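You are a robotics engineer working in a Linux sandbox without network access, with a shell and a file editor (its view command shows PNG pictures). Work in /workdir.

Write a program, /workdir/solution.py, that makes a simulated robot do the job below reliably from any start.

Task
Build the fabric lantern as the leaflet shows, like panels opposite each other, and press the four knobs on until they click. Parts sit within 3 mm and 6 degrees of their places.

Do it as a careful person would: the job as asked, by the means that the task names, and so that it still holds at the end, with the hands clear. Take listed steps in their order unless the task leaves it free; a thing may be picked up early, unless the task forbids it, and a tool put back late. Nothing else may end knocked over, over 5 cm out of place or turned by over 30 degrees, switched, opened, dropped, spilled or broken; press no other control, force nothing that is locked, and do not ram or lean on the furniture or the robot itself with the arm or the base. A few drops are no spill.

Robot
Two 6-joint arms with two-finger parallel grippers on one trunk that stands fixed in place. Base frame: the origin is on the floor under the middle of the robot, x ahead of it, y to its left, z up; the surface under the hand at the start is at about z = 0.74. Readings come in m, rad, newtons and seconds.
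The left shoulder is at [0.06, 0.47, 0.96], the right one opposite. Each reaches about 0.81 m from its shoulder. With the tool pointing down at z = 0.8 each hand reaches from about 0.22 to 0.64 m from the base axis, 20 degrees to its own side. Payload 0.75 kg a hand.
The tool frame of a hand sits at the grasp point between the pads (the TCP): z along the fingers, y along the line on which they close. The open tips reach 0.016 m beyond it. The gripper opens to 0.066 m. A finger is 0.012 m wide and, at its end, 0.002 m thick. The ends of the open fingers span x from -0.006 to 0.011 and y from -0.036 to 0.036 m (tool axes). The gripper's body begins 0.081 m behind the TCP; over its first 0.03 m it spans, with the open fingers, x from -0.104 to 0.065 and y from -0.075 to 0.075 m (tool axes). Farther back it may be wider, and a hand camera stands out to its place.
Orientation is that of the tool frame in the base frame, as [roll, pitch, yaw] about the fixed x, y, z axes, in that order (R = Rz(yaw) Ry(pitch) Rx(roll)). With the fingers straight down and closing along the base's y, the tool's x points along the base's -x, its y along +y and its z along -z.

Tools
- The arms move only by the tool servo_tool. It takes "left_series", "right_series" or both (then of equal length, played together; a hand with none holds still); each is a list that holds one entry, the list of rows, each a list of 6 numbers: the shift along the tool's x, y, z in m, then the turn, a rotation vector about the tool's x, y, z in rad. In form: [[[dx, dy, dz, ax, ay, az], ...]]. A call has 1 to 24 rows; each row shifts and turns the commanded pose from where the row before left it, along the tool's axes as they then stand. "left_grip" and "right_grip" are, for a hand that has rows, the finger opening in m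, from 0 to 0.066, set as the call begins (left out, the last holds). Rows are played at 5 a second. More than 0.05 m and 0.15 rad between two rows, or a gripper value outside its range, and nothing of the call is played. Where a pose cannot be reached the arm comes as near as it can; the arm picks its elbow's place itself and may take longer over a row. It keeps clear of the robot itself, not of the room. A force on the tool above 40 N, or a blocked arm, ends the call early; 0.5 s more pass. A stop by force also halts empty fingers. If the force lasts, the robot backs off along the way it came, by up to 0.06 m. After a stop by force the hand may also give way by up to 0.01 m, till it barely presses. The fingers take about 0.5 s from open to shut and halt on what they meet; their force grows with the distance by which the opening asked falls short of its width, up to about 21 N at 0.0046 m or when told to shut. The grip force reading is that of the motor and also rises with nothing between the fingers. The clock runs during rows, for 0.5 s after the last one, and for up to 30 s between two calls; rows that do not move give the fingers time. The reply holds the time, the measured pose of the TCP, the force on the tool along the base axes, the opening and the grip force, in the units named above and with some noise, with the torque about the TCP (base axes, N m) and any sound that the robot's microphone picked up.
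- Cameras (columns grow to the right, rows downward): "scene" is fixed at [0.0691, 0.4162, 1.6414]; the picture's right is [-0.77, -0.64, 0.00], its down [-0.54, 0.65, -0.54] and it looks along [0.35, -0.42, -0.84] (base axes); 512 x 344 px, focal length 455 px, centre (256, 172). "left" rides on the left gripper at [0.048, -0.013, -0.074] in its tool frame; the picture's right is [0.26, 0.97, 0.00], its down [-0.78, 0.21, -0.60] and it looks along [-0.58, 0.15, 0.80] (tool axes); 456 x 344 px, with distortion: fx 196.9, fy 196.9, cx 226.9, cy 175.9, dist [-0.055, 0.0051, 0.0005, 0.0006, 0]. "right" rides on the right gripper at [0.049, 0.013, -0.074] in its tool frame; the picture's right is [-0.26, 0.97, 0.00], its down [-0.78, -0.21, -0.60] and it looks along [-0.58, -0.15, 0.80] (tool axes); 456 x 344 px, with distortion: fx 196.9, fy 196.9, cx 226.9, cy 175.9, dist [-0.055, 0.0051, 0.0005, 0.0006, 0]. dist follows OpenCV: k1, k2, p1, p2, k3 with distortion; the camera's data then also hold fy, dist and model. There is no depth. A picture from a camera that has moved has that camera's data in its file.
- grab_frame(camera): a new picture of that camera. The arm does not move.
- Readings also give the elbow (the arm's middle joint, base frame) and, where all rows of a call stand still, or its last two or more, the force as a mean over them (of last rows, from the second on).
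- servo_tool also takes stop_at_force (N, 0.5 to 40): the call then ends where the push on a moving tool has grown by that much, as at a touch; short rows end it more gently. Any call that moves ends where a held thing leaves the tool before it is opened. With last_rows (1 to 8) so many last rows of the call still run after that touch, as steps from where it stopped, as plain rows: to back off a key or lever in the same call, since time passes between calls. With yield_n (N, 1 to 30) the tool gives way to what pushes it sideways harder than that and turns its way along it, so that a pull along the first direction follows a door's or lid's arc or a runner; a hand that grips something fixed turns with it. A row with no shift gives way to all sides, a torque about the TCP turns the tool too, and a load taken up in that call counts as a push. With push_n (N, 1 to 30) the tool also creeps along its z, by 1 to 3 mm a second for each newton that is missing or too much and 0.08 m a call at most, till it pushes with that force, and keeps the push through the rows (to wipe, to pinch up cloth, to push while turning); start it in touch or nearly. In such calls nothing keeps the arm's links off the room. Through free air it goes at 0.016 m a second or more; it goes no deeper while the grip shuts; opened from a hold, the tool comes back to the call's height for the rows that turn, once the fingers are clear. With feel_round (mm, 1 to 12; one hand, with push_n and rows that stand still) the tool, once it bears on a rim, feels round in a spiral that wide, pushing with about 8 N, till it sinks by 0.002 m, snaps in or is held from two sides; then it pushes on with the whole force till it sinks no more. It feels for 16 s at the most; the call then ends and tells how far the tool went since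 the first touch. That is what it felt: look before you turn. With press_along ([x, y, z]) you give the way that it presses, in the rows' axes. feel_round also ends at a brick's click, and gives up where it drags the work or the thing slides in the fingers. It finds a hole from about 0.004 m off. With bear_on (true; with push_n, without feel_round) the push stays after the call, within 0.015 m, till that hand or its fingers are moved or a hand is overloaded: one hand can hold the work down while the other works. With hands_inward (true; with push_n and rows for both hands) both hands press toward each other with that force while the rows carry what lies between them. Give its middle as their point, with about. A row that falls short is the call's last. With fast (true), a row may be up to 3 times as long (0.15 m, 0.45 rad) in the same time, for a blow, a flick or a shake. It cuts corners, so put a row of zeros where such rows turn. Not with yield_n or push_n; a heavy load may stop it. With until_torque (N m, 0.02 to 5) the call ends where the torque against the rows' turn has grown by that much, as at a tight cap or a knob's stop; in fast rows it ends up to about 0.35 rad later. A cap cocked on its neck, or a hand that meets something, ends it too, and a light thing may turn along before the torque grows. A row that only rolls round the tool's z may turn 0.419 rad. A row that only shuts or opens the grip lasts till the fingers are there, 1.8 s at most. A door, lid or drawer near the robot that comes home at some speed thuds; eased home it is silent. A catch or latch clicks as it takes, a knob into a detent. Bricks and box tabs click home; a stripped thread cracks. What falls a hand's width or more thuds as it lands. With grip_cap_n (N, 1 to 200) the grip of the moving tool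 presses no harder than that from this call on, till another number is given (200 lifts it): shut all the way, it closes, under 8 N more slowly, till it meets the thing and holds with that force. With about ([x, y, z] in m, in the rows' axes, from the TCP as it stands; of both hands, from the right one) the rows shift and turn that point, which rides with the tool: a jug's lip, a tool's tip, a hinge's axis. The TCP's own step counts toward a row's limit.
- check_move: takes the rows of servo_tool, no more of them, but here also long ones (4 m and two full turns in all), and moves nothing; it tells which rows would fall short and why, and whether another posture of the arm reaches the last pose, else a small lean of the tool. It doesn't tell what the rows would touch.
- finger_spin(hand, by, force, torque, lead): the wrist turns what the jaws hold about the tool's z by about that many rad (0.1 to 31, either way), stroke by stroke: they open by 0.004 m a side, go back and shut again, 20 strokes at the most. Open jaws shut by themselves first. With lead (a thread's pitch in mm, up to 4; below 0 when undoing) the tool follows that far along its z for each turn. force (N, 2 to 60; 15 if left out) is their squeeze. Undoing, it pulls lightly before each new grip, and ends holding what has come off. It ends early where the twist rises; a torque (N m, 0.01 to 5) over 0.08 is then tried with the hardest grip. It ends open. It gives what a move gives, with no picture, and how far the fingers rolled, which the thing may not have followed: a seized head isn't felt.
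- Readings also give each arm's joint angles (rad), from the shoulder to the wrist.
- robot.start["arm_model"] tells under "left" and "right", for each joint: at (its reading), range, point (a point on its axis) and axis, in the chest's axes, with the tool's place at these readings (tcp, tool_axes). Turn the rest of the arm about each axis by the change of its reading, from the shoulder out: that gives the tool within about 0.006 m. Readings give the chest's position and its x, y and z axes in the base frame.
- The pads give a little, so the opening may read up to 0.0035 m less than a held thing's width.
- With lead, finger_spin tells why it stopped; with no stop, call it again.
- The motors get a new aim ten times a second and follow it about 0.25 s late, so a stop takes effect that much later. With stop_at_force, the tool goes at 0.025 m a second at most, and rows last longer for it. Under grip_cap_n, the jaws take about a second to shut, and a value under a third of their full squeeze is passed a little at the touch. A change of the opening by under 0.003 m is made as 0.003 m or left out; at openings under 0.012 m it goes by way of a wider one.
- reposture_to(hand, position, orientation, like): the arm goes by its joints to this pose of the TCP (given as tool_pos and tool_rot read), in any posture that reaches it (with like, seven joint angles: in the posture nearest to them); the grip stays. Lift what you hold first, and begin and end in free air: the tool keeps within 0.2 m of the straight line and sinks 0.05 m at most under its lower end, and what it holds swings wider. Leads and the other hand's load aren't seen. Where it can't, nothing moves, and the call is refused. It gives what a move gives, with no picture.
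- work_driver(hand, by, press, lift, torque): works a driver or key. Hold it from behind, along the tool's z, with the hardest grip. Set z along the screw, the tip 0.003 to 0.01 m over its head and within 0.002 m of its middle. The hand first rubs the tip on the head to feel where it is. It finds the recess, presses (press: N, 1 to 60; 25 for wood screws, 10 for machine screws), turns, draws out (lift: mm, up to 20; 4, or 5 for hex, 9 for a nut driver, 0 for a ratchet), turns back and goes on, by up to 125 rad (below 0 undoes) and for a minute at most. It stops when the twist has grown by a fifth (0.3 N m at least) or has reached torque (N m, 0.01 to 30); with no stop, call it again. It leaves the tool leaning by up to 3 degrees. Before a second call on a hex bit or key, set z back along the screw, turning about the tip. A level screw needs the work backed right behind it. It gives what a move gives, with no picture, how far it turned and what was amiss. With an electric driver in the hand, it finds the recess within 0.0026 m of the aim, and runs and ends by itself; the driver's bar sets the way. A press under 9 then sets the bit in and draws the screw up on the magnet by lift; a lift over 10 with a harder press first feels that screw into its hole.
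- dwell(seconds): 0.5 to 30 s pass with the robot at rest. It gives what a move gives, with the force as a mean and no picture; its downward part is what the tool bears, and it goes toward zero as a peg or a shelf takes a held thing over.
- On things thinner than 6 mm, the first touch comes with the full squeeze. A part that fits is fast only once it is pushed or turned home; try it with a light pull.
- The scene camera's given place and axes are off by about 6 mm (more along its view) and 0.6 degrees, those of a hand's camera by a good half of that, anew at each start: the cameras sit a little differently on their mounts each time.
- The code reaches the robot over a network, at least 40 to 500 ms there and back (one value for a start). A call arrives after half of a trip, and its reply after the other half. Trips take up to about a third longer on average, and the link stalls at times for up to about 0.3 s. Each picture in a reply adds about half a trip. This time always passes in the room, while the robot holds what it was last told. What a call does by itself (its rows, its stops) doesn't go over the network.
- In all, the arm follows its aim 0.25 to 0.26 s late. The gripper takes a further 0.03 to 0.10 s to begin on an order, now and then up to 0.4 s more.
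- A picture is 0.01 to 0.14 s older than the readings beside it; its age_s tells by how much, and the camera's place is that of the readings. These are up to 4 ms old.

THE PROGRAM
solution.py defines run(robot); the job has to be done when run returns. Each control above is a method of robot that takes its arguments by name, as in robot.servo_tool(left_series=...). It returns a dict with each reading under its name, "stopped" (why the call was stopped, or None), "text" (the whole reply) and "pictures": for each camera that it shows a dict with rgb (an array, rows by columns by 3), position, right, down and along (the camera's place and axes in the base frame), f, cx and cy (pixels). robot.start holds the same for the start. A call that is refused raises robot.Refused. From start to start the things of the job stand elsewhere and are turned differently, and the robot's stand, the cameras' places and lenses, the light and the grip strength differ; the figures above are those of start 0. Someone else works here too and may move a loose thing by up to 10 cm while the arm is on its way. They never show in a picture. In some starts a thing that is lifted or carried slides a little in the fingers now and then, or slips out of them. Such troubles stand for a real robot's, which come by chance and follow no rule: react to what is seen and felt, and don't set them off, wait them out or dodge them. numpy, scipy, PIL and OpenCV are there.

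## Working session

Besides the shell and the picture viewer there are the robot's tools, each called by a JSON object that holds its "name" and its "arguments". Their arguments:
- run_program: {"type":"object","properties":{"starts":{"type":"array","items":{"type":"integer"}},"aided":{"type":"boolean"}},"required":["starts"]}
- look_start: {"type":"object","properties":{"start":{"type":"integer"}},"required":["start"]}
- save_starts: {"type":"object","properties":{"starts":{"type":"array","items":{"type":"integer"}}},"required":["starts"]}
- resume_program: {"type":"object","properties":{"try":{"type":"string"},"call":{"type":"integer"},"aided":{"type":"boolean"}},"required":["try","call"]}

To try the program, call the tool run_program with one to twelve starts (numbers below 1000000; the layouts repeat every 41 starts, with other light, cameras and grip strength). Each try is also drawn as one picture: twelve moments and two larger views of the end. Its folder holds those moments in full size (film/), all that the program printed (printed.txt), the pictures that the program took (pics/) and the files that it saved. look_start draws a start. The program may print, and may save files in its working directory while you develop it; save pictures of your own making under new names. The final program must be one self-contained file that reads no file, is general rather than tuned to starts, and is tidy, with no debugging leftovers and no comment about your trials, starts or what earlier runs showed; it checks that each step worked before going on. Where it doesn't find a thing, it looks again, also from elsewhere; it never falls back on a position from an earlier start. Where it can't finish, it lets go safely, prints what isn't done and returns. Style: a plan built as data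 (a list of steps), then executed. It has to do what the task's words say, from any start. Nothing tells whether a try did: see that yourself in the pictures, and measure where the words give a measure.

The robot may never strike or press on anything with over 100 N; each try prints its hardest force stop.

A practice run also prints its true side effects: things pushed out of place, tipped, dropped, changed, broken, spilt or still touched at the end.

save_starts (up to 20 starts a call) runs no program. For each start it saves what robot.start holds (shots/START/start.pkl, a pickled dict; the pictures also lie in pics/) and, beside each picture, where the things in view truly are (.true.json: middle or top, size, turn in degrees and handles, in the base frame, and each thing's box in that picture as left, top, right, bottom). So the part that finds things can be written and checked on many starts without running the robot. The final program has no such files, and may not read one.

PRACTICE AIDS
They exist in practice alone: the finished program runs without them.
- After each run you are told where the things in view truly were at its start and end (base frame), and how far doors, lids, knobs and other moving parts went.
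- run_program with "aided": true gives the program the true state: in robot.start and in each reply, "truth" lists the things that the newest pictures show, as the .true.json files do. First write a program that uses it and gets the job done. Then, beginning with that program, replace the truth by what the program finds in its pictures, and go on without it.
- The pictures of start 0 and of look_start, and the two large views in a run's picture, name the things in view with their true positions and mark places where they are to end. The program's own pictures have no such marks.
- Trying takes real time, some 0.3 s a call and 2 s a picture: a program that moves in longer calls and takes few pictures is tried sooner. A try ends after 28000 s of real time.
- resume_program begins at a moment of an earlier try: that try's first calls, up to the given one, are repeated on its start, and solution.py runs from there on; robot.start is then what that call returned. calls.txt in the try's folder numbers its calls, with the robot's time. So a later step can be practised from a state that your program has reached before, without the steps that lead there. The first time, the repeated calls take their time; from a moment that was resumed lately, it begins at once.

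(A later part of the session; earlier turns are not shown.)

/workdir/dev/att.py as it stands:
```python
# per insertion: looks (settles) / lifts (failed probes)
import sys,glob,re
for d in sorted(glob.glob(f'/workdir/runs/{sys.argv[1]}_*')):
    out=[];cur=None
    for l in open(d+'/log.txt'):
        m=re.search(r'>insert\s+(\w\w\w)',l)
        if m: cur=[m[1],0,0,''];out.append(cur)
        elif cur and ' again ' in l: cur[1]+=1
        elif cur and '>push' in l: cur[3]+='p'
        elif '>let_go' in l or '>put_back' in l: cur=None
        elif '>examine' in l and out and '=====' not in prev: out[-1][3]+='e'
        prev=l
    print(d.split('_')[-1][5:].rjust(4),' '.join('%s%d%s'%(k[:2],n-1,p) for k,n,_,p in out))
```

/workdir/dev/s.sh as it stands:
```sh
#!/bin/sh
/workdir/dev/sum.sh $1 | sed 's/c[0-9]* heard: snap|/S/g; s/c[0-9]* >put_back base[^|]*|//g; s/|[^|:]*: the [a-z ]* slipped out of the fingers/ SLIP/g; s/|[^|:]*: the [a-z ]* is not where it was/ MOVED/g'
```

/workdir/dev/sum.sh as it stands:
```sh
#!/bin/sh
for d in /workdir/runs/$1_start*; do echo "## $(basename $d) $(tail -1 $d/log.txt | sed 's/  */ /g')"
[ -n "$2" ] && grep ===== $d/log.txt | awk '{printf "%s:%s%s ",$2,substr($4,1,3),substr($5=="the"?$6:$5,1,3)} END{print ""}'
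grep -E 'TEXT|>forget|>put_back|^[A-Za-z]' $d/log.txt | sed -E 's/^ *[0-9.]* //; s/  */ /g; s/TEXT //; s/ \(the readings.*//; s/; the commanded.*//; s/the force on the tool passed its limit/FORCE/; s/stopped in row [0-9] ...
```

{"name": "run_program", "arguments": {"starts": [83,84,85,86,87,88,90,91,92,93,94,115], "aided": true}}

```text
start 83: the program ran to its end; ended at 1153 s after 634 calls; force stops 0; side effects: none; picture: runs/032_start83/film.png
truly, at the start (base frame, m): lantern base middle [0.573, -0.004, 0.752], turned -155.0 degrees; brass candle cup middle [0.342, -0.186, 0.75], turned -90.0 degrees; battery candle middle [0.393, -0.363, 0.769], turned -171.0 degrees; grooved post middle [0.596, 0.301, 0.835], turned -178.0 degrees; red lantern panel middle [0.539, -0.262, 0.815], turned 4.0 degrees; grooved post middle [0.598, 0.249, 0.835], turned 92.0 degrees; cream lantern panel middle [0.541, -0.304, 0.815], turned 4.0 degrees; grooved post middle [0.6, 0.197, 0.835], turned 92.0 degrees; red lantern panel middle [0.545, -0.352, 0.815], turned 4.0 degrees; grooved post middle [0.602, 0.145, 0.835], turned -178.0 degrees; cream lantern panel middle [0.548, -0.406, 0.815], turned 4.0 degrees; lantern top frame middle [0.44, 0.257, 0.768], turned -20.0 degrees; red knob middle [0.442, 0.048, 0.749], turned -119.0 degrees; red knob middle [0.437, -0.053, 0.749], turned 135.0 degrees; red knob middle [0.595, -0.192, 0.749], turned -137.0 degrees; red knob middle [0.429, 0.13, 0.749], turned -138.0 degrees
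truly, at the end (base frame, m): lantern base middle [0.348, -0.069, 0.752], turned -152.0 degrees; grooved post middle [0.369, -0.001, 0.835], turned -152.0 degrees; red lantern panel middle [0.325, -0.024, 0.833], turned 28.0 degrees; grooved post middle [0.281, -0.048, 0.836], turned -62.0 degrees; cream lantern panel middle [0.392, -0.046, 0.833], turned 117.0 degrees; grooved post middle [0.327, -0.136, 0.836], turned 28.0 degrees; red lantern panel middle [0.371, -0.113, 0.833], turned 28.0 degrees; grooved post middle [0.416, -0.089, 0.835], turned 118.0 degrees; cream lantern panel middle [0.304, -0.092, 0.833], turned 118.0 degrees; lantern top frame middle [0.348, -0.069, 0.932], turned -152.0 degrees; red knob middle [0.281, -0.048, 0.923], turned -141.0 degrees; red knob middle [0.416, -0.089, 0.923], turned 169.0 degrees; red knob middle [0.327, -0.136, 0.923], turned -175.0 degrees; red knob middle [0.369, -0.001, 0.923], turned -140.0 degrees; panel block middle [0.544, -0.331, 0.752], turned -86.0 degrees

start 84: the program ran to its end; ended at 1214 s after 629 calls; force stops 0; side effects: none; picture: runs/032_start84/film.png
truly, at the start (base frame, m): lantern base middle [0.439, -0.079, 0.752], turned -96.0 degrees; brass candle cup middle [0.335, -0.245, 0.75], turned -40.0 degrees; battery candle middle [0.463, 0.061, 0.769], turned -67.0 degrees; grooved post middle [0.492, 0.34, 0.835], turned 175.0 degrees; red lantern panel middle [0.505, -0.264, 0.815], turned -23.0 degrees; grooved post middle [0.487, 0.288, 0.835], turned 85.0 degrees; cream lantern panel middle [0.489, -0.302, 0.815], turned -23.0 degrees; grooved post middle [0.483, 0.236, 0.835], turned 85.0 degrees; red lantern panel middle [0.471, -0.347, 0.815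], turned -23.0 degrees; grooved post middle [0.479, 0.185, 0.835], turned 175.0 degrees; cream lantern panel middle [0.45, -0.397, 0.815], turned -23.0 degrees; lantern top frame middle [0.343, 0.265, 0.768], turned 98.0 degrees; red knob middle [0.268, -0.088, 0.749], turned 69.0 degrees; red knob middle [0.33, 0.008, 0.749], turned 72.0 degrees; red knob middle [0.304, 0.06, 0.749], turned 112.0 degrees; red knob middle [0.417, 0.127, 0.749], turned -89.0 degrees
truly, at the end (base frame, m): lantern base middle [0.289, -0.073, 0.752], turned -69.0 degrees; grooved post middle [0.318, -0.008, 0.835], turned -159.0 degrees; red lantern panel middle [0.271, -0.026, 0.833], turned 21.0 degrees; grooved post middle [0.224, -0.044, 0.835], turned -69.0 degrees; cream lantern panel middle [0.336, -0.055, 0.833], turned 111.0 degrees; grooved post middle [0.26, -0.137, 0.835], turned 21.0 degrees; red lantern panel middle [0.307, -0.119, 0.833], turned 21.0 degrees; grooved post middle [0.354, -0.101, 0.835], turned 111.0 degrees; lantern top frame middle [0.289, -0.072, 0.932], turned -159.0 degrees; red knob middle [0.318, -0.008, 0.923], turned 105.0 degrees; red knob middle [0.26, -0.137, 0.923], turned 85.0 degrees; red knob middle [0.354, -0.101, 0.923], turned 133.0 degrees; red knob middle [0.224, -0.044, 0.923], turned -128.0 degrees; panel block middle [0.479, -0.327, 0.752], turned -113.0 degrees; post block middle [0.484, 0.263, 0.752], turned -95.0 degrees

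start 85: the program ran to its end; ended at 1043 s after 561 calls; force stops 0; side effects: none; picture: runs/032_start85/film.png
truly, at the start (base frame, m): lantern base middle [0.311, -0.286, 0.752], turned 9.0 degrees; brass candle cup middle [0.522, -0.069, 0.75], turned 32.0 degrees; battery candle middle [0.606, 0.077, 0.769], turned 21.0 degrees; grooved post middle [0.567, 0.379, 0.835], turned -168.0 degrees; red lantern panel middle [0.558, -0.185, 0.815], turned -29.0 degrees; grooved post middle [0.577, 0.328, 0.835], turned 102.0 degrees; cream lantern panel middle [0.538, -0.221, 0.815], turned -29.0 degrees; grooved post middle [0.588, 0.277, 0.835], turned 102.0 degrees; red lantern panel middle [0.515, -0.263, 0.815], turned -29.0 degrees; grooved post middle [0.598, 0.226, 0.835], turned -168.0 degrees; cream lantern panel middle [0.489, -0.311, 0.815], turned -29.0 degrees; lantern top frame middle [0.489, 0.06, 0.768], turned 92.0 degrees; red knob middle [0.469, 0.215, 0.749], turned -141.0 degrees; red knob middle [0.367, 0.046, 0.749], turned -74.0 degrees; red knob middle [0.36, 0.102, 0.749], turned 68.0 degrees; red knob middle [0.432, 0.367, 0.749], turned -69.0 degrees
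truly, at the end (base frame, m): lantern base middle [0.299, -0.073, 0.752], turned 22.0 degrees; grooved post middle [0.326, -0.008, 0.835], turned -158.0 degrees; red lantern panel middle [0.279, -0.027, 0.833], turned 22.0 degrees; grooved post middle [0.233, -0.046, 0.836], turned -68.0 degrees; cream lantern panel middle [0.345, -0.054, 0.833], turned 113.0 degrees; grooved post middle [0.271, -0.138, 0.835], turned 22.0 degrees; red lantern panel middle [0.318, -0.119, 0.833], turned 22.0 degrees; grooved post middle [0.364, -0.1, 0.836], turned 113.0 degrees; cream lantern panel middle [0.252, -0.092, 0.833], turned 113.0 degrees; lantern top frame middle [0.298, -0.073, 0.932], turned 23.0 degrees; red knob middle [0.326, -0.008, 0.923], turned -174.0 degrees; red knob middle [0.232, -0.046, 0.923], turned 59.0 degrees; red knob middle [0.271, -0.138, 0.923], turned 61.0 degrees

start 86: the program ran to its end; ended at 1393 s after 623 calls; force stops 0; side effects: none; picture: runs/032_start86/film.png
truly, at the start (base frame, m): lantern base middle [0.506, -0.028, 0.752], turned 104.0 degrees; brass candle cup middle [0.362, -0.092, 0.75], turned 8.0 degrees; battery candle middle [0.241, -0.029, 0.769], turned -20.0 degrees; grooved post middle [0.54, 0.309, 0.835], turned 170.0 degrees; red lantern panel middle [0.481, -0.291, 0.815], turned 8.0 degrees; grooved post middle [0.532, 0.258, 0.835], turned 80.0 degrees; cream lantern panel middle [0.487, -0.332, 0.815], turned 8.0 degrees; grooved post middle [0.523, 0.206, 0.835], turned 80.0 degrees; red lantern panel middle [0.493, -0.379, 0.815], turned 8.0 degrees; grooved post middle [0.515, 0.155, 0.835], turned 170.0 degrees; cream lantern panel middle [0.501, -0.433, 0.815], turned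 8.0 degrees; lantern top frame middle [0.309, 0.165, 0.768], turned 73.0 degrees; red knob middle [0.317, -0.029, 0.749], turned 123.0 degrees; red knob middle [0.304, -0.088, 0.749], turned -49.0 degrees; red knob middle [0.482, -0.143, 0.749], turned 93.0 degrees; red knob middle [0.444, 0.096, 0.749], turned -167.0 degrees
truly, at the end (base frame, m): lantern base middle [0.293, -0.072, 0.752], turned 111.0 degrees; grooved post middle [0.357, -0.101, 0.835], turned 111.0 degrees; red lantern panel middle [0.275, -0.025, 0.833], turned 21.0 degrees; grooved post middle [0.264, -0.136, 0.835], turned 21.0 degrees; cream lantern panel middle [0.34, -0.054, 0.833], turned 111.0 degrees; grooved post middle [0.229, -0.043, 0.835], turned -69.0 degrees; red lantern panel middle [0.31, -0.119, 0.833], turned 21.0 degrees; grooved post middle [0.322, -0.007, 0.835], turned -159.0 degrees; cream lantern panel middle [0.246, -0.089, 0.833], turned 111.0 degrees; lantern top frame middle [0.293, -0.071, 0.932], turned -159.0 degrees; red knob middle [0.264, -0.136, 0.923], turned 180.0 degrees; red knob middle [0.357, -0.101, 0.923], turned -26.0 degrees; red knob middle [0.322, -0.007, 0.923], turned 143.0 degrees; red knob middle [0.229, -0.043, 0.923], turned 145.0 degrees; panel block middle [0.49, -0.359, 0.752], turned -82.0 degrees

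start 87: the program ran to its end; ended at 1109 s after 577 calls; force stops 0; side effects: none; picture: runs/032_start87/film.png
truly, at the start (base frame, m): lantern base middle [0.523, -0.056, 0.752], turned -33.0 degrees; brass candle cup middle [0.455, -0.555, 0.75], turned 87.0 degrees; battery candle middle [0.286, -0.132, 0.769], turned 151.0 degrees; grooved post middle [0.577, 0.26, 0.835], turned -170.0 degrees; red lantern panel middle [0.452, -0.291, 0.815], turned 1.0 degrees; grooved post middle [0.586, 0.209, 0.835], turned 100.0 degrees; cream lantern panel middle [0.453, -0.333, 0.815], turned 1.0 degrees; grooved post middle [0.595, 0.158, 0.835], turned 100.0 degrees; red lantern panel middle [0.454, -0.381, 0.815], turned 1.0 degrees; grooved post middle [0.605, 0.107, 0.835], turned -170.0 degrees; cream lantern panel middle [0.455, -0.435, 0.815], turned 1.0 degrees; lantern top frame middle [0.437, 0.303, 0.768], turned 13.0 degrees; red knob middle [0.373, 0.057, 0.749], turned -74.0 degrees; red knob middle [0.398, -0.105, 0.749], turned 159.0 degrees; red knob middle [0.273, 0.163, 0.749], turned -140.0 degrees; red knob middle [0.574, -0.226, 0.749], turned -129.0 degrees
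truly, at the end (base frame, m): lantern base middle [0.297, -0.071, 0.752], turned 22.0 degrees; grooved post middle [0.324, -0.006, 0.836], turned -158.0 degrees; red lantern panel middle [0.277, -0.025, 0.833], turned 22.0 degrees; grooved post middle [0.231, -0.044, 0.835], turned -68.0 degrees; cream lantern panel middle [0.343, -0.052, 0.833], turned 112.0 degrees; grooved post middle [0.269, -0.136, 0.836], turned 23.0 degrees; red lantern panel middle [0.315, -0.117, 0.833], turned 22.0 degrees; grooved post middle [0.362, -0.099, 0.835], turned 112.0 degrees; lantern top frame middle [0.296, -0.071, 0.932], turned -158.0 degrees; red knob middle [0.269, -0.136, 0.923], turned -39.0 degrees; red knob middle [0.323, -0.006, 0.923], turned -127.0 degrees; red knob middle [0.231, -0.044, 0.923], turned 167.0 degrees; red knob middle [0.362, -0.099, 0.923], turned -68.0 degrees; panel block middle [0.454, -0.36, 0.752], turned -89.0 degrees

start 88: the program ran to its end; ended at 1135 s after 611 calls; force stops 0; side effects: none; picture: runs/032_start88/film.png
truly, at the start (base frame, m): lantern base middle [0.474, -0.084, 0.752], turned -94.0 degrees; brass candle cup middle [0.346, -0.135, 0.75], turned -128.0 degrees; battery candle middle [0.42, 0.041, 0.769], turned -103.0 degrees; grooved post middle [0.571, 0.307, 0.835], turned -169.0 degrees; red lantern panel middle [0.528, -0.25, 0.815], turned -34.0 degrees; grooved post middle [0.581, 0.256, 0.835], turned 101.0 degrees; cream lantern panel middle [0.505, -0.284, 0.815], turned -34.0 degrees; grooved post middle [0.59, 0.205, 0.835], turned 101.0 degrees; red lantern panel middle [0.478, -0.324, 0.815], turned -34.0 degrees; grooved post middle [0.6, 0.154, 0.835], turned -169.0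 degrees; cream lantern panel middle [0.447, -0.369, 0.815], turned -34.0 degrees; lantern top frame middle [0.394, 0.205, 0.768], turned -145.0 degrees; red knob middle [0.281, -0.051, 0.749], turned -16.0 degrees; red knob middle [0.472, 0.055, 0.749], turned -171.0 degrees; red knob middle [0.554, 0.017, 0.749], turned 1.0 degrees; red knob middle [0.607, -0.058, 0.749], turned -129.0 degrees
truly, at the end (base frame, m): lantern base middle [0.294, -0.065, 0.752], turned -67.0 degrees; grooved post middle [0.268, -0.13, 0.835], turned 23.0 degrees; red lantern panel middle [0.315, -0.111, 0.833], turned 23.0 degrees; grooved post middle [0.36, -0.092, 0.836], turned 113.0 degrees; cream lantern panel middle [0.248, -0.084, 0.833], turned 113.0 degrees; lantern top frame middle [0.295, -0.065, 0.932], turned -157.0 degrees; red knob middle [0.268, -0.13, 0.923], turned -153.0 degrees; red knob middle [0.229, -0.038, 0.923], turned -131.0 degrees; panel block middle [0.49, -0.307, 0.752], turned -124.0 degrees

start 90: the program ran to its end; ended at 1287 s after 663 calls; force stops 0; side effects: none; picture: runs/032_start90/film.png
truly, at the start (base frame, m): lantern base middle [0.39, -0.084, 0.752], turned -95.0 degrees; brass candle cup middle [0.521, -0.127, 0.75], turned -58.0 degrees; battery candle middle [0.249, -0.197, 0.769], turned 15.0 degrees; grooved post middle [0.501, 0.296, 0.835], turned 172.0 degrees; red lantern panel middle [0.329, -0.291, 0.815], turned -4.0 degrees; grooved post middle [0.494, 0.244, 0.835], turned 82.0 degrees; cream lantern panel middle [0.326, -0.332, 0.815], turned -4.0 degrees; grooved post middle [0.487, 0.193, 0.835], turned 82.0 degrees; red lantern panel middle [0.323, -0.38, 0.815], turned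 -4.0 degrees; grooved post middle [0.48, 0.141, 0.835], turned 172.0 degrees; cream lantern panel middle [0.319, -0.434, 0.815], turned -4.0 degrees; lantern top frame middle [0.278, 0.272, 0.768], turned -80.0 degrees; red knob middle [0.338, -0.193, 0.749], turned -39.0 degrees; red knob middle [0.239, -0.037, 0.749], turned -141.0 degrees; red knob middle [0.262, 0.019, 0.749], turned -139.0 degrees; red knob middle [0.43, 0.07, 0.749], turned 23.0 degrees
truly, at the end (base frame, m): lantern base middle [0.293, -0.07, 0.752], turned -69.0 degrees; battery candle middle [0.291, -0.071, 0.79], turned 38.0 degrees; grooved post middle [0.357, -0.099, 0.835], turned 111.0 degrees; red lantern panel middle [0.274, -0.023, 0.833], turned 22.0 degrees; grooved post middle [0.264, -0.135, 0.835], turned 22.0 degrees; cream lantern panel middle [0.339, -0.052, 0.833], turned 111.0 degrees; grooved post middle [0.228, -0.041, 0.835], turned -69.0 degrees; red lantern panel middle [0.31, -0.117, 0.833], turned 21.0 degrees; grooved post middle [0.321, -0.005, 0.835], turned -161.0 degrees; lantern top frame middle [0.293, -0.07, 0.932], turned 21.0 degrees; red knob middle [0.264, -0.135, 0.923], turned -41.0 degrees; red knob middle [0.357, -0.099, 0.923], turned -177.0 degrees; red knob middle [0.228, -0.041, 0.923], turned 48.0 degrees; red knob middle [0.321, -0.005, 0.923], turned 19.0 degrees; panel block middle [0.324, -0.359, 0.752], turned -94.0 degrees; post block middle [0.49, 0.219, 0.752], turned -98.0 degrees

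start 91: the program ran to its end; ended at 1117 s after 589 calls; force stops 0; side effects: none; picture: runs/032_start91/film.png
truly, at the start (base frame, m): lantern base middle [0.363, -0.075, 0.752], turned 149.0 degrees; brass candle cup middle [0.228, -0.22, 0.75], turned 106.0 degrees; battery candle middle [0.257, 0.106, 0.769], turned 99.0 degrees; grooved post middle [0.491, 0.346, 0.835], turned 177.0 degrees; red lantern panel middle [0.379, -0.251, 0.815], turned -13.0 degrees; grooved post middle [0.488, 0.294, 0.835], turned 87.0 degrees; cream lantern panel middle [0.37, -0.292, 0.815], turned -13.0 degrees; grooved post middle [0.485, 0.242, 0.835], turned 87.0 degrees; red lantern panel middle [0.359, -0.339, 0.815], turned -13.0 degrees; grooved post middle [0.483, 0.19, 0.835], turned 177.0 degrees; cream lantern panel middle [0.347, -0.392, 0.815], turned -13.0 degrees; lantern top frame middle [0.24, 0.237, 0.768], turned 104.0 degrees; red knob middle [0.427, 0.096, 0.749], turned -143.0 degrees; red knob middle [0.194, 0.041, 0.749], turned -92.0 degrees; red knob middle [0.497, 0.067, 0.749], turned 48.0 degrees; red knob middle [0.506, -0.032, 0.749], turned -82.0 degrees
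truly, at the end (base frame, m): lantern base middle [0.289, -0.07, 0.752], turned 112.0 degrees; brass candle cup middle [0.288, -0.07, 0.767], turned -3.0 degrees; battery candle middle [0.288, -0.071, 0.79], turned -174.0 degrees; grooved post middle [0.354, -0.098, 0.836], turned 112.0 degrees; red lantern panel middle [0.271, -0.023, 0.833], turned 22.0 degrees; grooved post middle [0.261, -0.135, 0.835], turned 22.0 degrees; cream lantern panel middle [0.335, -0.052, 0.833], turned 112.0 degrees; grooved post middle [0.224, -0.042, 0.836], turned -68.0 degrees; red lantern panel middle [0.308, -0.116, 0.833], turned 22.0 degrees; grooved post middle [0.317, -0.005, 0.835], turned -159.0 degrees; lantern top frame middle [0.289, -0.069, 0.932], turned -158.0 degrees; red knob middle [0.317, -0.005, 0.923], turned -159.0 degrees; red knob middle [0.223, -0.042, 0.923], turned -53.0 degrees; red knob middle [0.261, -0.135, 0.923], turned 19.0 degrees; red knob middle [0.355, -0.098, 0.923], turned -63.0 degrees; panel block middle [0.364, -0.318, 0.752], turned -103.0 degrees

start 92: the program ran to its end; ended at 874 s after 492 calls; force stops 0; side effects: none; picture: runs/032_start92/film.png
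truly, at the start (base frame, m): lantern base middle [0.361, -0.003, 0.752], turned -92.0 degrees; brass candle cup middle [0.326, -0.256, 0.75], turned 3.0 degrees; battery candle middle [0.288, -0.383, 0.769], turned 123.0 degrees; grooved post middle [0.477, 0.329, 0.835], turned -178.0 degrees; red lantern panel middle [0.454, -0.252, 0.815], turned 8.0 degrees; grooved post middle [0.479, 0.277, 0.835], turned 92.0 degrees; cream lantern panel middle [0.46, -0.294, 0.815], turned 8.0 degrees; grooved post middle [0.481, 0.225, 0.835], turned 92.0 degrees; red lantern panel middle [0.467, -0.341, 0.815], turned 8.0 degrees; grooved post middle [0.483, 0.173, 0.835], turned -178.0 degrees; cream lantern panel middle [0.475, -0.395, 0.815], turned 8.0 degrees; lantern top frame middle [0.34, 0.227, 0.768], turned 4.0 degrees; red knob middle [0.404, 0.108, 0.749], turned -74.0 degrees; red knob middle [0.237, -0.239, 0.749], turned 73.0 degrees; red knob middle [0.565, -0.038, 0.749], turned -111.0 degrees; red knob middle [0.544, 0.049, 0.749], turned -172.0 degrees
truly, at the end (base frame, m): lantern base middle [0.29, -0.072, 0.752], turned -68.0 degrees; grooved post middle [0.355, -0.1, 0.836], turned 112.0 degrees; red lantern panel middle [0.272, -0.026, 0.833], turned 22.0 degrees; grooved post middle [0.262, -0.137, 0.835], turned 22.0 degrees; grooved post middle [0.318, -0.007, 0.835], turned -158.0 degrees; red lantern panel middle [0.309, -0.119, 0.833], turned 22.0 degrees; grooved post middle [0.225, -0.045, 0.836], turned -68.0 degrees; lantern top frame middle [0.291, -0.072, 0.932], turned -158.0 degrees; red knob middle [0.318, -0.007, 0.923], turned -76.0 degrees; red knob middle [0.225, -0.045, 0.923], turned -151.0 degrees; red knob middle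 [0.356, -0.1, 0.923], turned -105.0 degrees; red knob middle [0.262, -0.137, 0.923], turned 154.0 degrees; panel block middle [0.464, -0.321, 0.752], turned -82.0 degrees; post block middle [0.479, 0.252, 0.752], turned -88.0 degrees

start 93: the program ran to its end; ended at 1003 s after 505 calls; force stops 0; side effects: none; picture: runs/032_start93/film.png
truly, at the start (base frame, m): lantern base middle [0.534, 0.039, 0.752], turned 3.0 degrees; brass candle cup middle [0.559, -0.211, 0.75], turned -61.0 degrees; battery candle middle [0.3, -0.297, 0.769], turned 157.0 degrees; grooved post middle [0.548, 0.324, 0.835], turned -178.0 degrees; red lantern panel middle [0.438, -0.165, 0.815], turned -9.0 degrees; grooved post middle [0.55, 0.272, 0.835], turned 92.0 degrees; cream lantern panel middle [0.431, -0.206, 0.815], turned -9.0 degrees; grooved post middle [0.552, 0.22, 0.835], turned 92.0 degrees; red lantern panel middle [0.423, -0.254, 0.815], turned -9.0 degrees; grooved post middle [0.553, 0.168, 0.835], turned -178.0 degrees; cream lantern panel middle [0.415, -0.307, 0.815], turned -9.0 degrees; lantern top frame middle [0.379, 0.226, 0.768], turned -156.0 degrees; red knob middle [0.33, 0.086, 0.749], turned -154.0 degrees; red knob middle [0.559, -0.112, 0.749], turned 23.0 degrees; red knob middle [0.369, 0.362, 0.749], turned 87.0 degrees; red knob middle [0.266, -0.115, 0.749], turned 43.0 degrees
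truly, at the end (base frame, m): lantern base middle [0.299, -0.048, 0.752], turned -65.0 degrees; battery candle middle [0.298, -0.047, 0.79], turned 68.0 degrees; grooved post middle [0.323, 0.019, 0.835], turned -155.0 degrees; red lantern panel middle [0.277, -0.002, 0.833], turned 25.0 degrees; grooved post middle [0.232, -0.023, 0.836], turned -65.0 degrees; cream lantern panel middle [0.344, -0.027, 0.833], turned -65.0 degrees; grooved post middle [0.274, -0.114, 0.835], turned 25.0 degrees; red lantern panel middle [0.319, -0.093, 0.833], turned 25.0 degrees; grooved post middle [0.365, -0.072, 0.836], turned 115.0 degrees; cream lantern panel middle [0.253, -0.068, 0.833], turned 115.0 degrees; lantern top frame middle [0.299, -0.047, 0.932], turned 25.0 degrees; red knob middle [0.232, -0.023, 0.923], turned -160.0 degrees; red knob middle [0.274, -0.114, 0.923], turned 34.0 degrees; red knob middle [0.323, 0.019, 0.923], turned 50.0 degrees; red knob middle [0.365, -0.072, 0.923], turned 107.0 degrees; panel block middle [0.427, -0.233, 0.752], turned -99.0 degrees

start 94: the program ran to its end; ended at 986 s after 563 calls; force stops 0; side effects: none; picture: runs/032_start94/film.png
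truly, at the start (base frame, m): lantern base middle [0.418, -0.068, 0.752], turned -74.0 degrees; brass candle cup middle [0.339, -0.366, 0.75], turned 108.0 degrees; battery candle middle [0.284, -0.035, 0.769], turned -78.0 degrees; grooved post middle [0.545, 0.256, 0.835], turned 175.0 degrees; red lantern panel middle [0.517, -0.249, 0.815], turned 2.0 degrees; grooved post middle [0.541, 0.204, 0.835], turned 85.0 degrees; cream lantern panel middle [0.518, -0.291, 0.815], turned 2.0 degrees; grooved post middle [0.537, 0.152, 0.835], turned 85.0 degrees; red lantern panel middle [0.52, -0.338, 0.815], turned 2.0 degrees; grooved post middle [0.533, 0.1, 0.835], turned 175.0 degrees; cream lantern panel middle [0.522, -0.393, 0.815], turned 2.0 degrees; lantern top frame middle [0.384, 0.16, 0.768], turned -16.0 degrees; red knob middle [0.321, 0.306, 0.749], turned -80.0 degrees; red knob middle [0.408, -0.199, 0.749], turned 116.0 degrees; red knob middle [0.298, -0.179, 0.749], turned -170.0 degrees; red knob middle [0.251, -0.162, 0.749], turned 72.0 degrees
truly, at the end (base frame, m): lantern base middle [0.292, -0.067, 0.752], turned -69.0 degrees; battery candle middle [0.293, -0.067, 0.79], turned -46.0 degrees; grooved post middle [0.321, -0.002, 0.835], turned -158.0 degrees; red lantern panel middle [0.274, -0.021, 0.833], turned 21.0 degrees; grooved post middle [0.227, -0.039, 0.835], turned -68.0 degrees; cream lantern panel middle [0.339, -0.05, 0.833], turned 111.0 degrees; grooved post middle [0.264, -0.132, 0.835], turned 21.0 degrees; red lantern panel middle [0.31, -0.114, 0.833], turned 21.0 degrees; grooved post middle [0.357, -0.096, 0.835], turned 111.0 degrees; cream lantern panel middle [0.246, -0.085, 0.833], turned 111.0 degrees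; lantern top frame middle [0.292, -0.067, 0.932], turned -159.0 degrees; red knob middle [0.227, -0.039, 0.923], turned -139.0 degrees; red knob middle [0.264, -0.132, 0.923], turned -139.0 degrees; red knob middle [0.357, -0.096, 0.923], turned -124.0 degrees; red knob middle [0.321, -0.002, 0.923], turned 107.0 degrees; panel block middle [0.519, -0.318, 0.752], turned -88.0 degrees

start 115: the program ran to its end; ended at 1276 s after 653 calls; force stops 0; side effects: none; picture: runs/032_start115/film.png
truly, at the start (base frame, m): lantern base middle [0.563, 0.012, 0.752], turned -92.0 degrees; brass candle cup middle [0.387, -0.104, 0.75], turned 3.0 degrees; battery candle middle [0.35, 0.077, 0.769], turned 31.0 degrees; grooved post middle [0.637, 0.399, 0.835], turned -180.0 degrees; red lantern panel middle [0.53, -0.152, 0.815], turned 13.0 degrees; grooved post middle [0.637, 0.347, 0.835], turned 90.0 degrees; cream lantern panel middle [0.54, -0.192, 0.815], turned 13.0 degrees; grooved post middle [0.637, 0.295, 0.835], turned 90.0 degrees; red lantern panel middle [0.551, -0.239, 0.815], turned 13.0 degrees; grooved post middle [0.638, 0.243, 0.835], turned -180.0 degrees; cream lantern panel middle [0.563, -0.292, 0.815], turned 13.0 degrees; lantern top frame middle [0.416, 0.293, 0.768], turned 177.0 degrees; red knob middle [0.431, -0.038, 0.749], turned -116.0 degrees; red knob middle [0.319, -0.05, 0.749], turned -58.0 degrees; red knob middle [0.577, 0.184, 0.749], turned -80.0 degrees; red knob middle [0.421, 0.03, 0.749], turned 168.0 degrees
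truly, at the end (base frame, m): lantern base middle [0.349, -0.07, 0.752], turned -62.0 degrees; grooved post middle [0.37, -0.002, 0.835], turned -152.0 degrees; red lantern panel middle [0.325, -0.026, 0.833], turned 28.0 degrees; grooved post middle [0.281, -0.049, 0.835], turned -62.0 degrees; cream lantern panel middle [0.393, -0.046, 0.833], turned 118.0 degrees; grooved post middle [0.328, -0.138, 0.836], turned 28.0 degrees; red lantern panel middle [0.373, -0.114, 0.833], turned 28.0 degrees; grooved post middle [0.417, -0.09, 0.835], turned 118.0 degrees; cream lantern panel middle [0.305, -0.093, 0.833], turned 118.0 degrees; lantern top frame middle [0.349, -0.07, 0.932], turned 28.0 degrees; red knob middle [0.417, -0.09, 0.923], turned -63.0 degrees; red knob middle [0.328, -0.138, 0.923], turned -30.0 degrees; red knob middle [0.37, -0.002, 0.923], turned -107.0 degrees; red knob middle [0.281, -0.049, 0.923], turned 147.0 degrees
```

```bash
cd /workdir && cp -r src dev/src_032; dev/s.sh 032 | sed -E 's/hand out of reach[^|]*/OOR/g'; python dev/att.py 032
```

```text
## 032_start115 1275.5 c653 real 1577 cpu 120
c110 (left hand): the held thing left the tool|c111 >forget base[393. -59. 760.] SLIP|SSSSThe lantern is built.|
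## 032_start83 1152.5 c634 real 1459 cpu 112
SSSSThe lantern is built.|
## 032_start84 1213.5 c629 real 1503 cpu 137
SSSSThe lantern is built.|
## 032_start85 1043.2 c561 real 1280 cpu 96
SSSSThe lantern is built.|
## 032_start86 1392.8 c623 real 1627 cpu 135
c466 >forget knob[ 482. -141. 749.] MOVED|SSSSThe lantern is built.|
## 032_start87 1108.5 c577 real 1381 cpu 118
SSSc520 >forget knob[275. 165. 749.] MOVED|SThe lantern is built.|
## 032_start88 1134.9 c611 real 1438 cpu 123
Sc466 >forget knob[476. 46. 749.] MOVED|SSSThe lantern is built.|
## 032_start90 1286.8 c663 real 1638 cpu 135
clear the space around the base: there is no way to move the knob|c172 left OOR|c279 left OOR|c504 left OOR|SSSSThe lantern is built.|
## 032_start91 1116.8 c589 real 1432 cpu 106
SSSSThe lantern is built.|
## 032_start92  874.2 c492 real 1211 cpu 97
c123 left OOR|c325 left OOR|SSSSThe lantern is built.|
## 032_start93 1003.2 c505 real 1248 cpu 107
SSSSThe lantern is built.|
## 032_start94  985.6 c563 real 1274 cpu 109
SSSSThe lantern is built.|
 115 cu1 ca10 po1pp po3pp po1pp po1 re2p re3pp cr2p cr2 to1pp kn2 kn1 kn1 kn1e
  83 cu2ee ca1 po1pp po4pp po1 po1 re2 re4 cr2 cr2 to3pp kn1 kn1 kn3 kn1e
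  84 cu1 ca1 po3pp po4pp po1pp po1 re3 re2 cr5 cr6 to1pp kn1 kn1 kn1 kn1
  85 cu1 ca1 po1pp po5p po2pp po1pp re2pp re2 cr2 cr2 to1pp kn1 kn1 kn2 kn1e
  86 cu1 ca2 po4pp po1pp po1 po2 re2 re2 cr8 cr3pp to1ppeee kn1 kn2 kn1 kn1e
  87 cu1 ca1 po1pp po1pp po1pp po1pp re2pp re2pp cr2 cr4 to1pp kn1 kn1 kn1eeee kn1e
  88 cu2 ca1 po1pp po1 po1 po1 re2 re2 cr6 cr4 to1pp kn2eeee kn3 kn1 kn6
  90 cu1 ca1 po2pp po17pp po1 po3 re2p re5p cr3 cr3 to1pp kn1 kn1 kn1 kn2e
  91 cu2 ca1 po10pp po2 po1 po1 re2pp re5 cr2 cr2 to1pp kn1 kn1 kn1 kn1
  92 cu1 ca1 po2pp po1 po1 po1 re2pp re2pp cr2 cr2 to1pp kn4 kn1 kn1 kn1
  93 cu1 ca1 po3 po1 po1 po1 re2 re2 cr2 cr2p to1pp kn1 kn1 kn1 kn1
  94 cu1 ca2 po1pp po1pp po1 po5 re3 re2 cr2 cr2 to1pp kn1 kn1 kn1 kn3
```

```bash
cd /workdir && wc -l src/*.py && diff -r src dev/src_032 && echo same; cat src/j_plan.py; cat dev/build.sh
```

```text
   176 src/a_geometry.py
   152 src/b_shapes.py
   101 src/c_picture.py
   293 src/d_frames.py
   121 src/e_finding.py
   266 src/f_world.py
   329 src/g_arm.py
   219 src/h_planning.py
   491 src/i_builder.py
    48 src/j_plan.py
  2196 total
same


# -------------------------------------------------------------------------------------------------- plan

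Step = namedtuple("Step", "text action arguments", defaults=[()])
POST_TOP = BASE_TOP + POST_LENGTH
POST_SEATS = [Seat(POST, (-SOCKET, -SOCKET, BASE_TOP), turns) for turns in (1, 2, 0, 3)]
KNOB_SEATS = [Seat(KNOB, (-SOCKET, -SOCKET, POST_TOP + PLATE + KNOB_TRAVEL), turns) for turns in (2, 1, 3, 0)]
PLAN = [
    Step("find all parts", Builder.survey),
    Step("lay the base between the arms", Builder.bring_base),
    Step("set the cup into the base", Builder.fit, [Seat(CUP, (0, 0, 18))]),
    Step("set the candle into the cup", Builder.fit, [Seat(CANDLE, (0, 0, 21))]),
    Step("clear the space around the base", Builder.clear_work_space),
    *(Step(f"stand post {number} in its socket", Builder.fit, [seat]) for number, seat in enumerate(POST_SEATS, 1)),
    *(Step(f"slide {kind.name} {number} into the grooves", Builder.fit, [Seat(kind, (0, -SOCKET, BASE_TOP), side)])
      for kind, sides in ((RED_PANEL, (1, 3)), (CREAM_PANEL, (0, 2))) for number, side in enumerate(sides, 1)),
    Step("lay the top frame on the pins", Builder.fit, [Seat(TOP, (0, 0, POST_TOP), 1)]),
    *(Step(text.format(number), action, [seat]) for number, seat in enumerate(KNOB_SEATS, 1)
      for text, action in (("set knob {} on its pin", Builder.fit), ("press knob {} until it clicks", Builder.press))),
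    Step("check the finished lantern", Builder.inspect),
    Step("take the hands away", Builder.withdraw),
]
ATTEMPTS = 6


def carry_out(builder, step):
    """Tries a step until it works; returns the last trouble if it never does."""
    for attempt in range(ATTEMPTS):
        builder.whim = min(attempt, 3)
        try:
            builder.recover()
            step.action(builder, *step.arguments)
            return None
        except Trouble as trouble:
            last = trouble
            print(f"{step.text}: {trouble}")
    return last


def run(robot):
    builder = Builder(robot)
    for number, step in enumerate(PLAN):
        if carry_out(builder, step):
            carry_out(builder, PLAN[-1])
            print("Not done: " + "; ".join(left.text for left in PLAN[number:-1]))
            return
    print("The lantern is built.")
#!/bin/sh
# build.sh [final | python snippet to append]
cd /workdir
if [ "$1" = final ]; then cat src/*.py | grep -v 'self.last = ' > solution.py; else { cat src/*.py; } | sed 's/Builder\.\([a-z_]*\)\([,)]\)/(lambda *a: Builder.\1(*a))\2/' > solution.py; cat dev/wrap.py >> solution.py; echo "$1" >> solution.py; fi
python -c "import solution" && wc -l solution.py
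```

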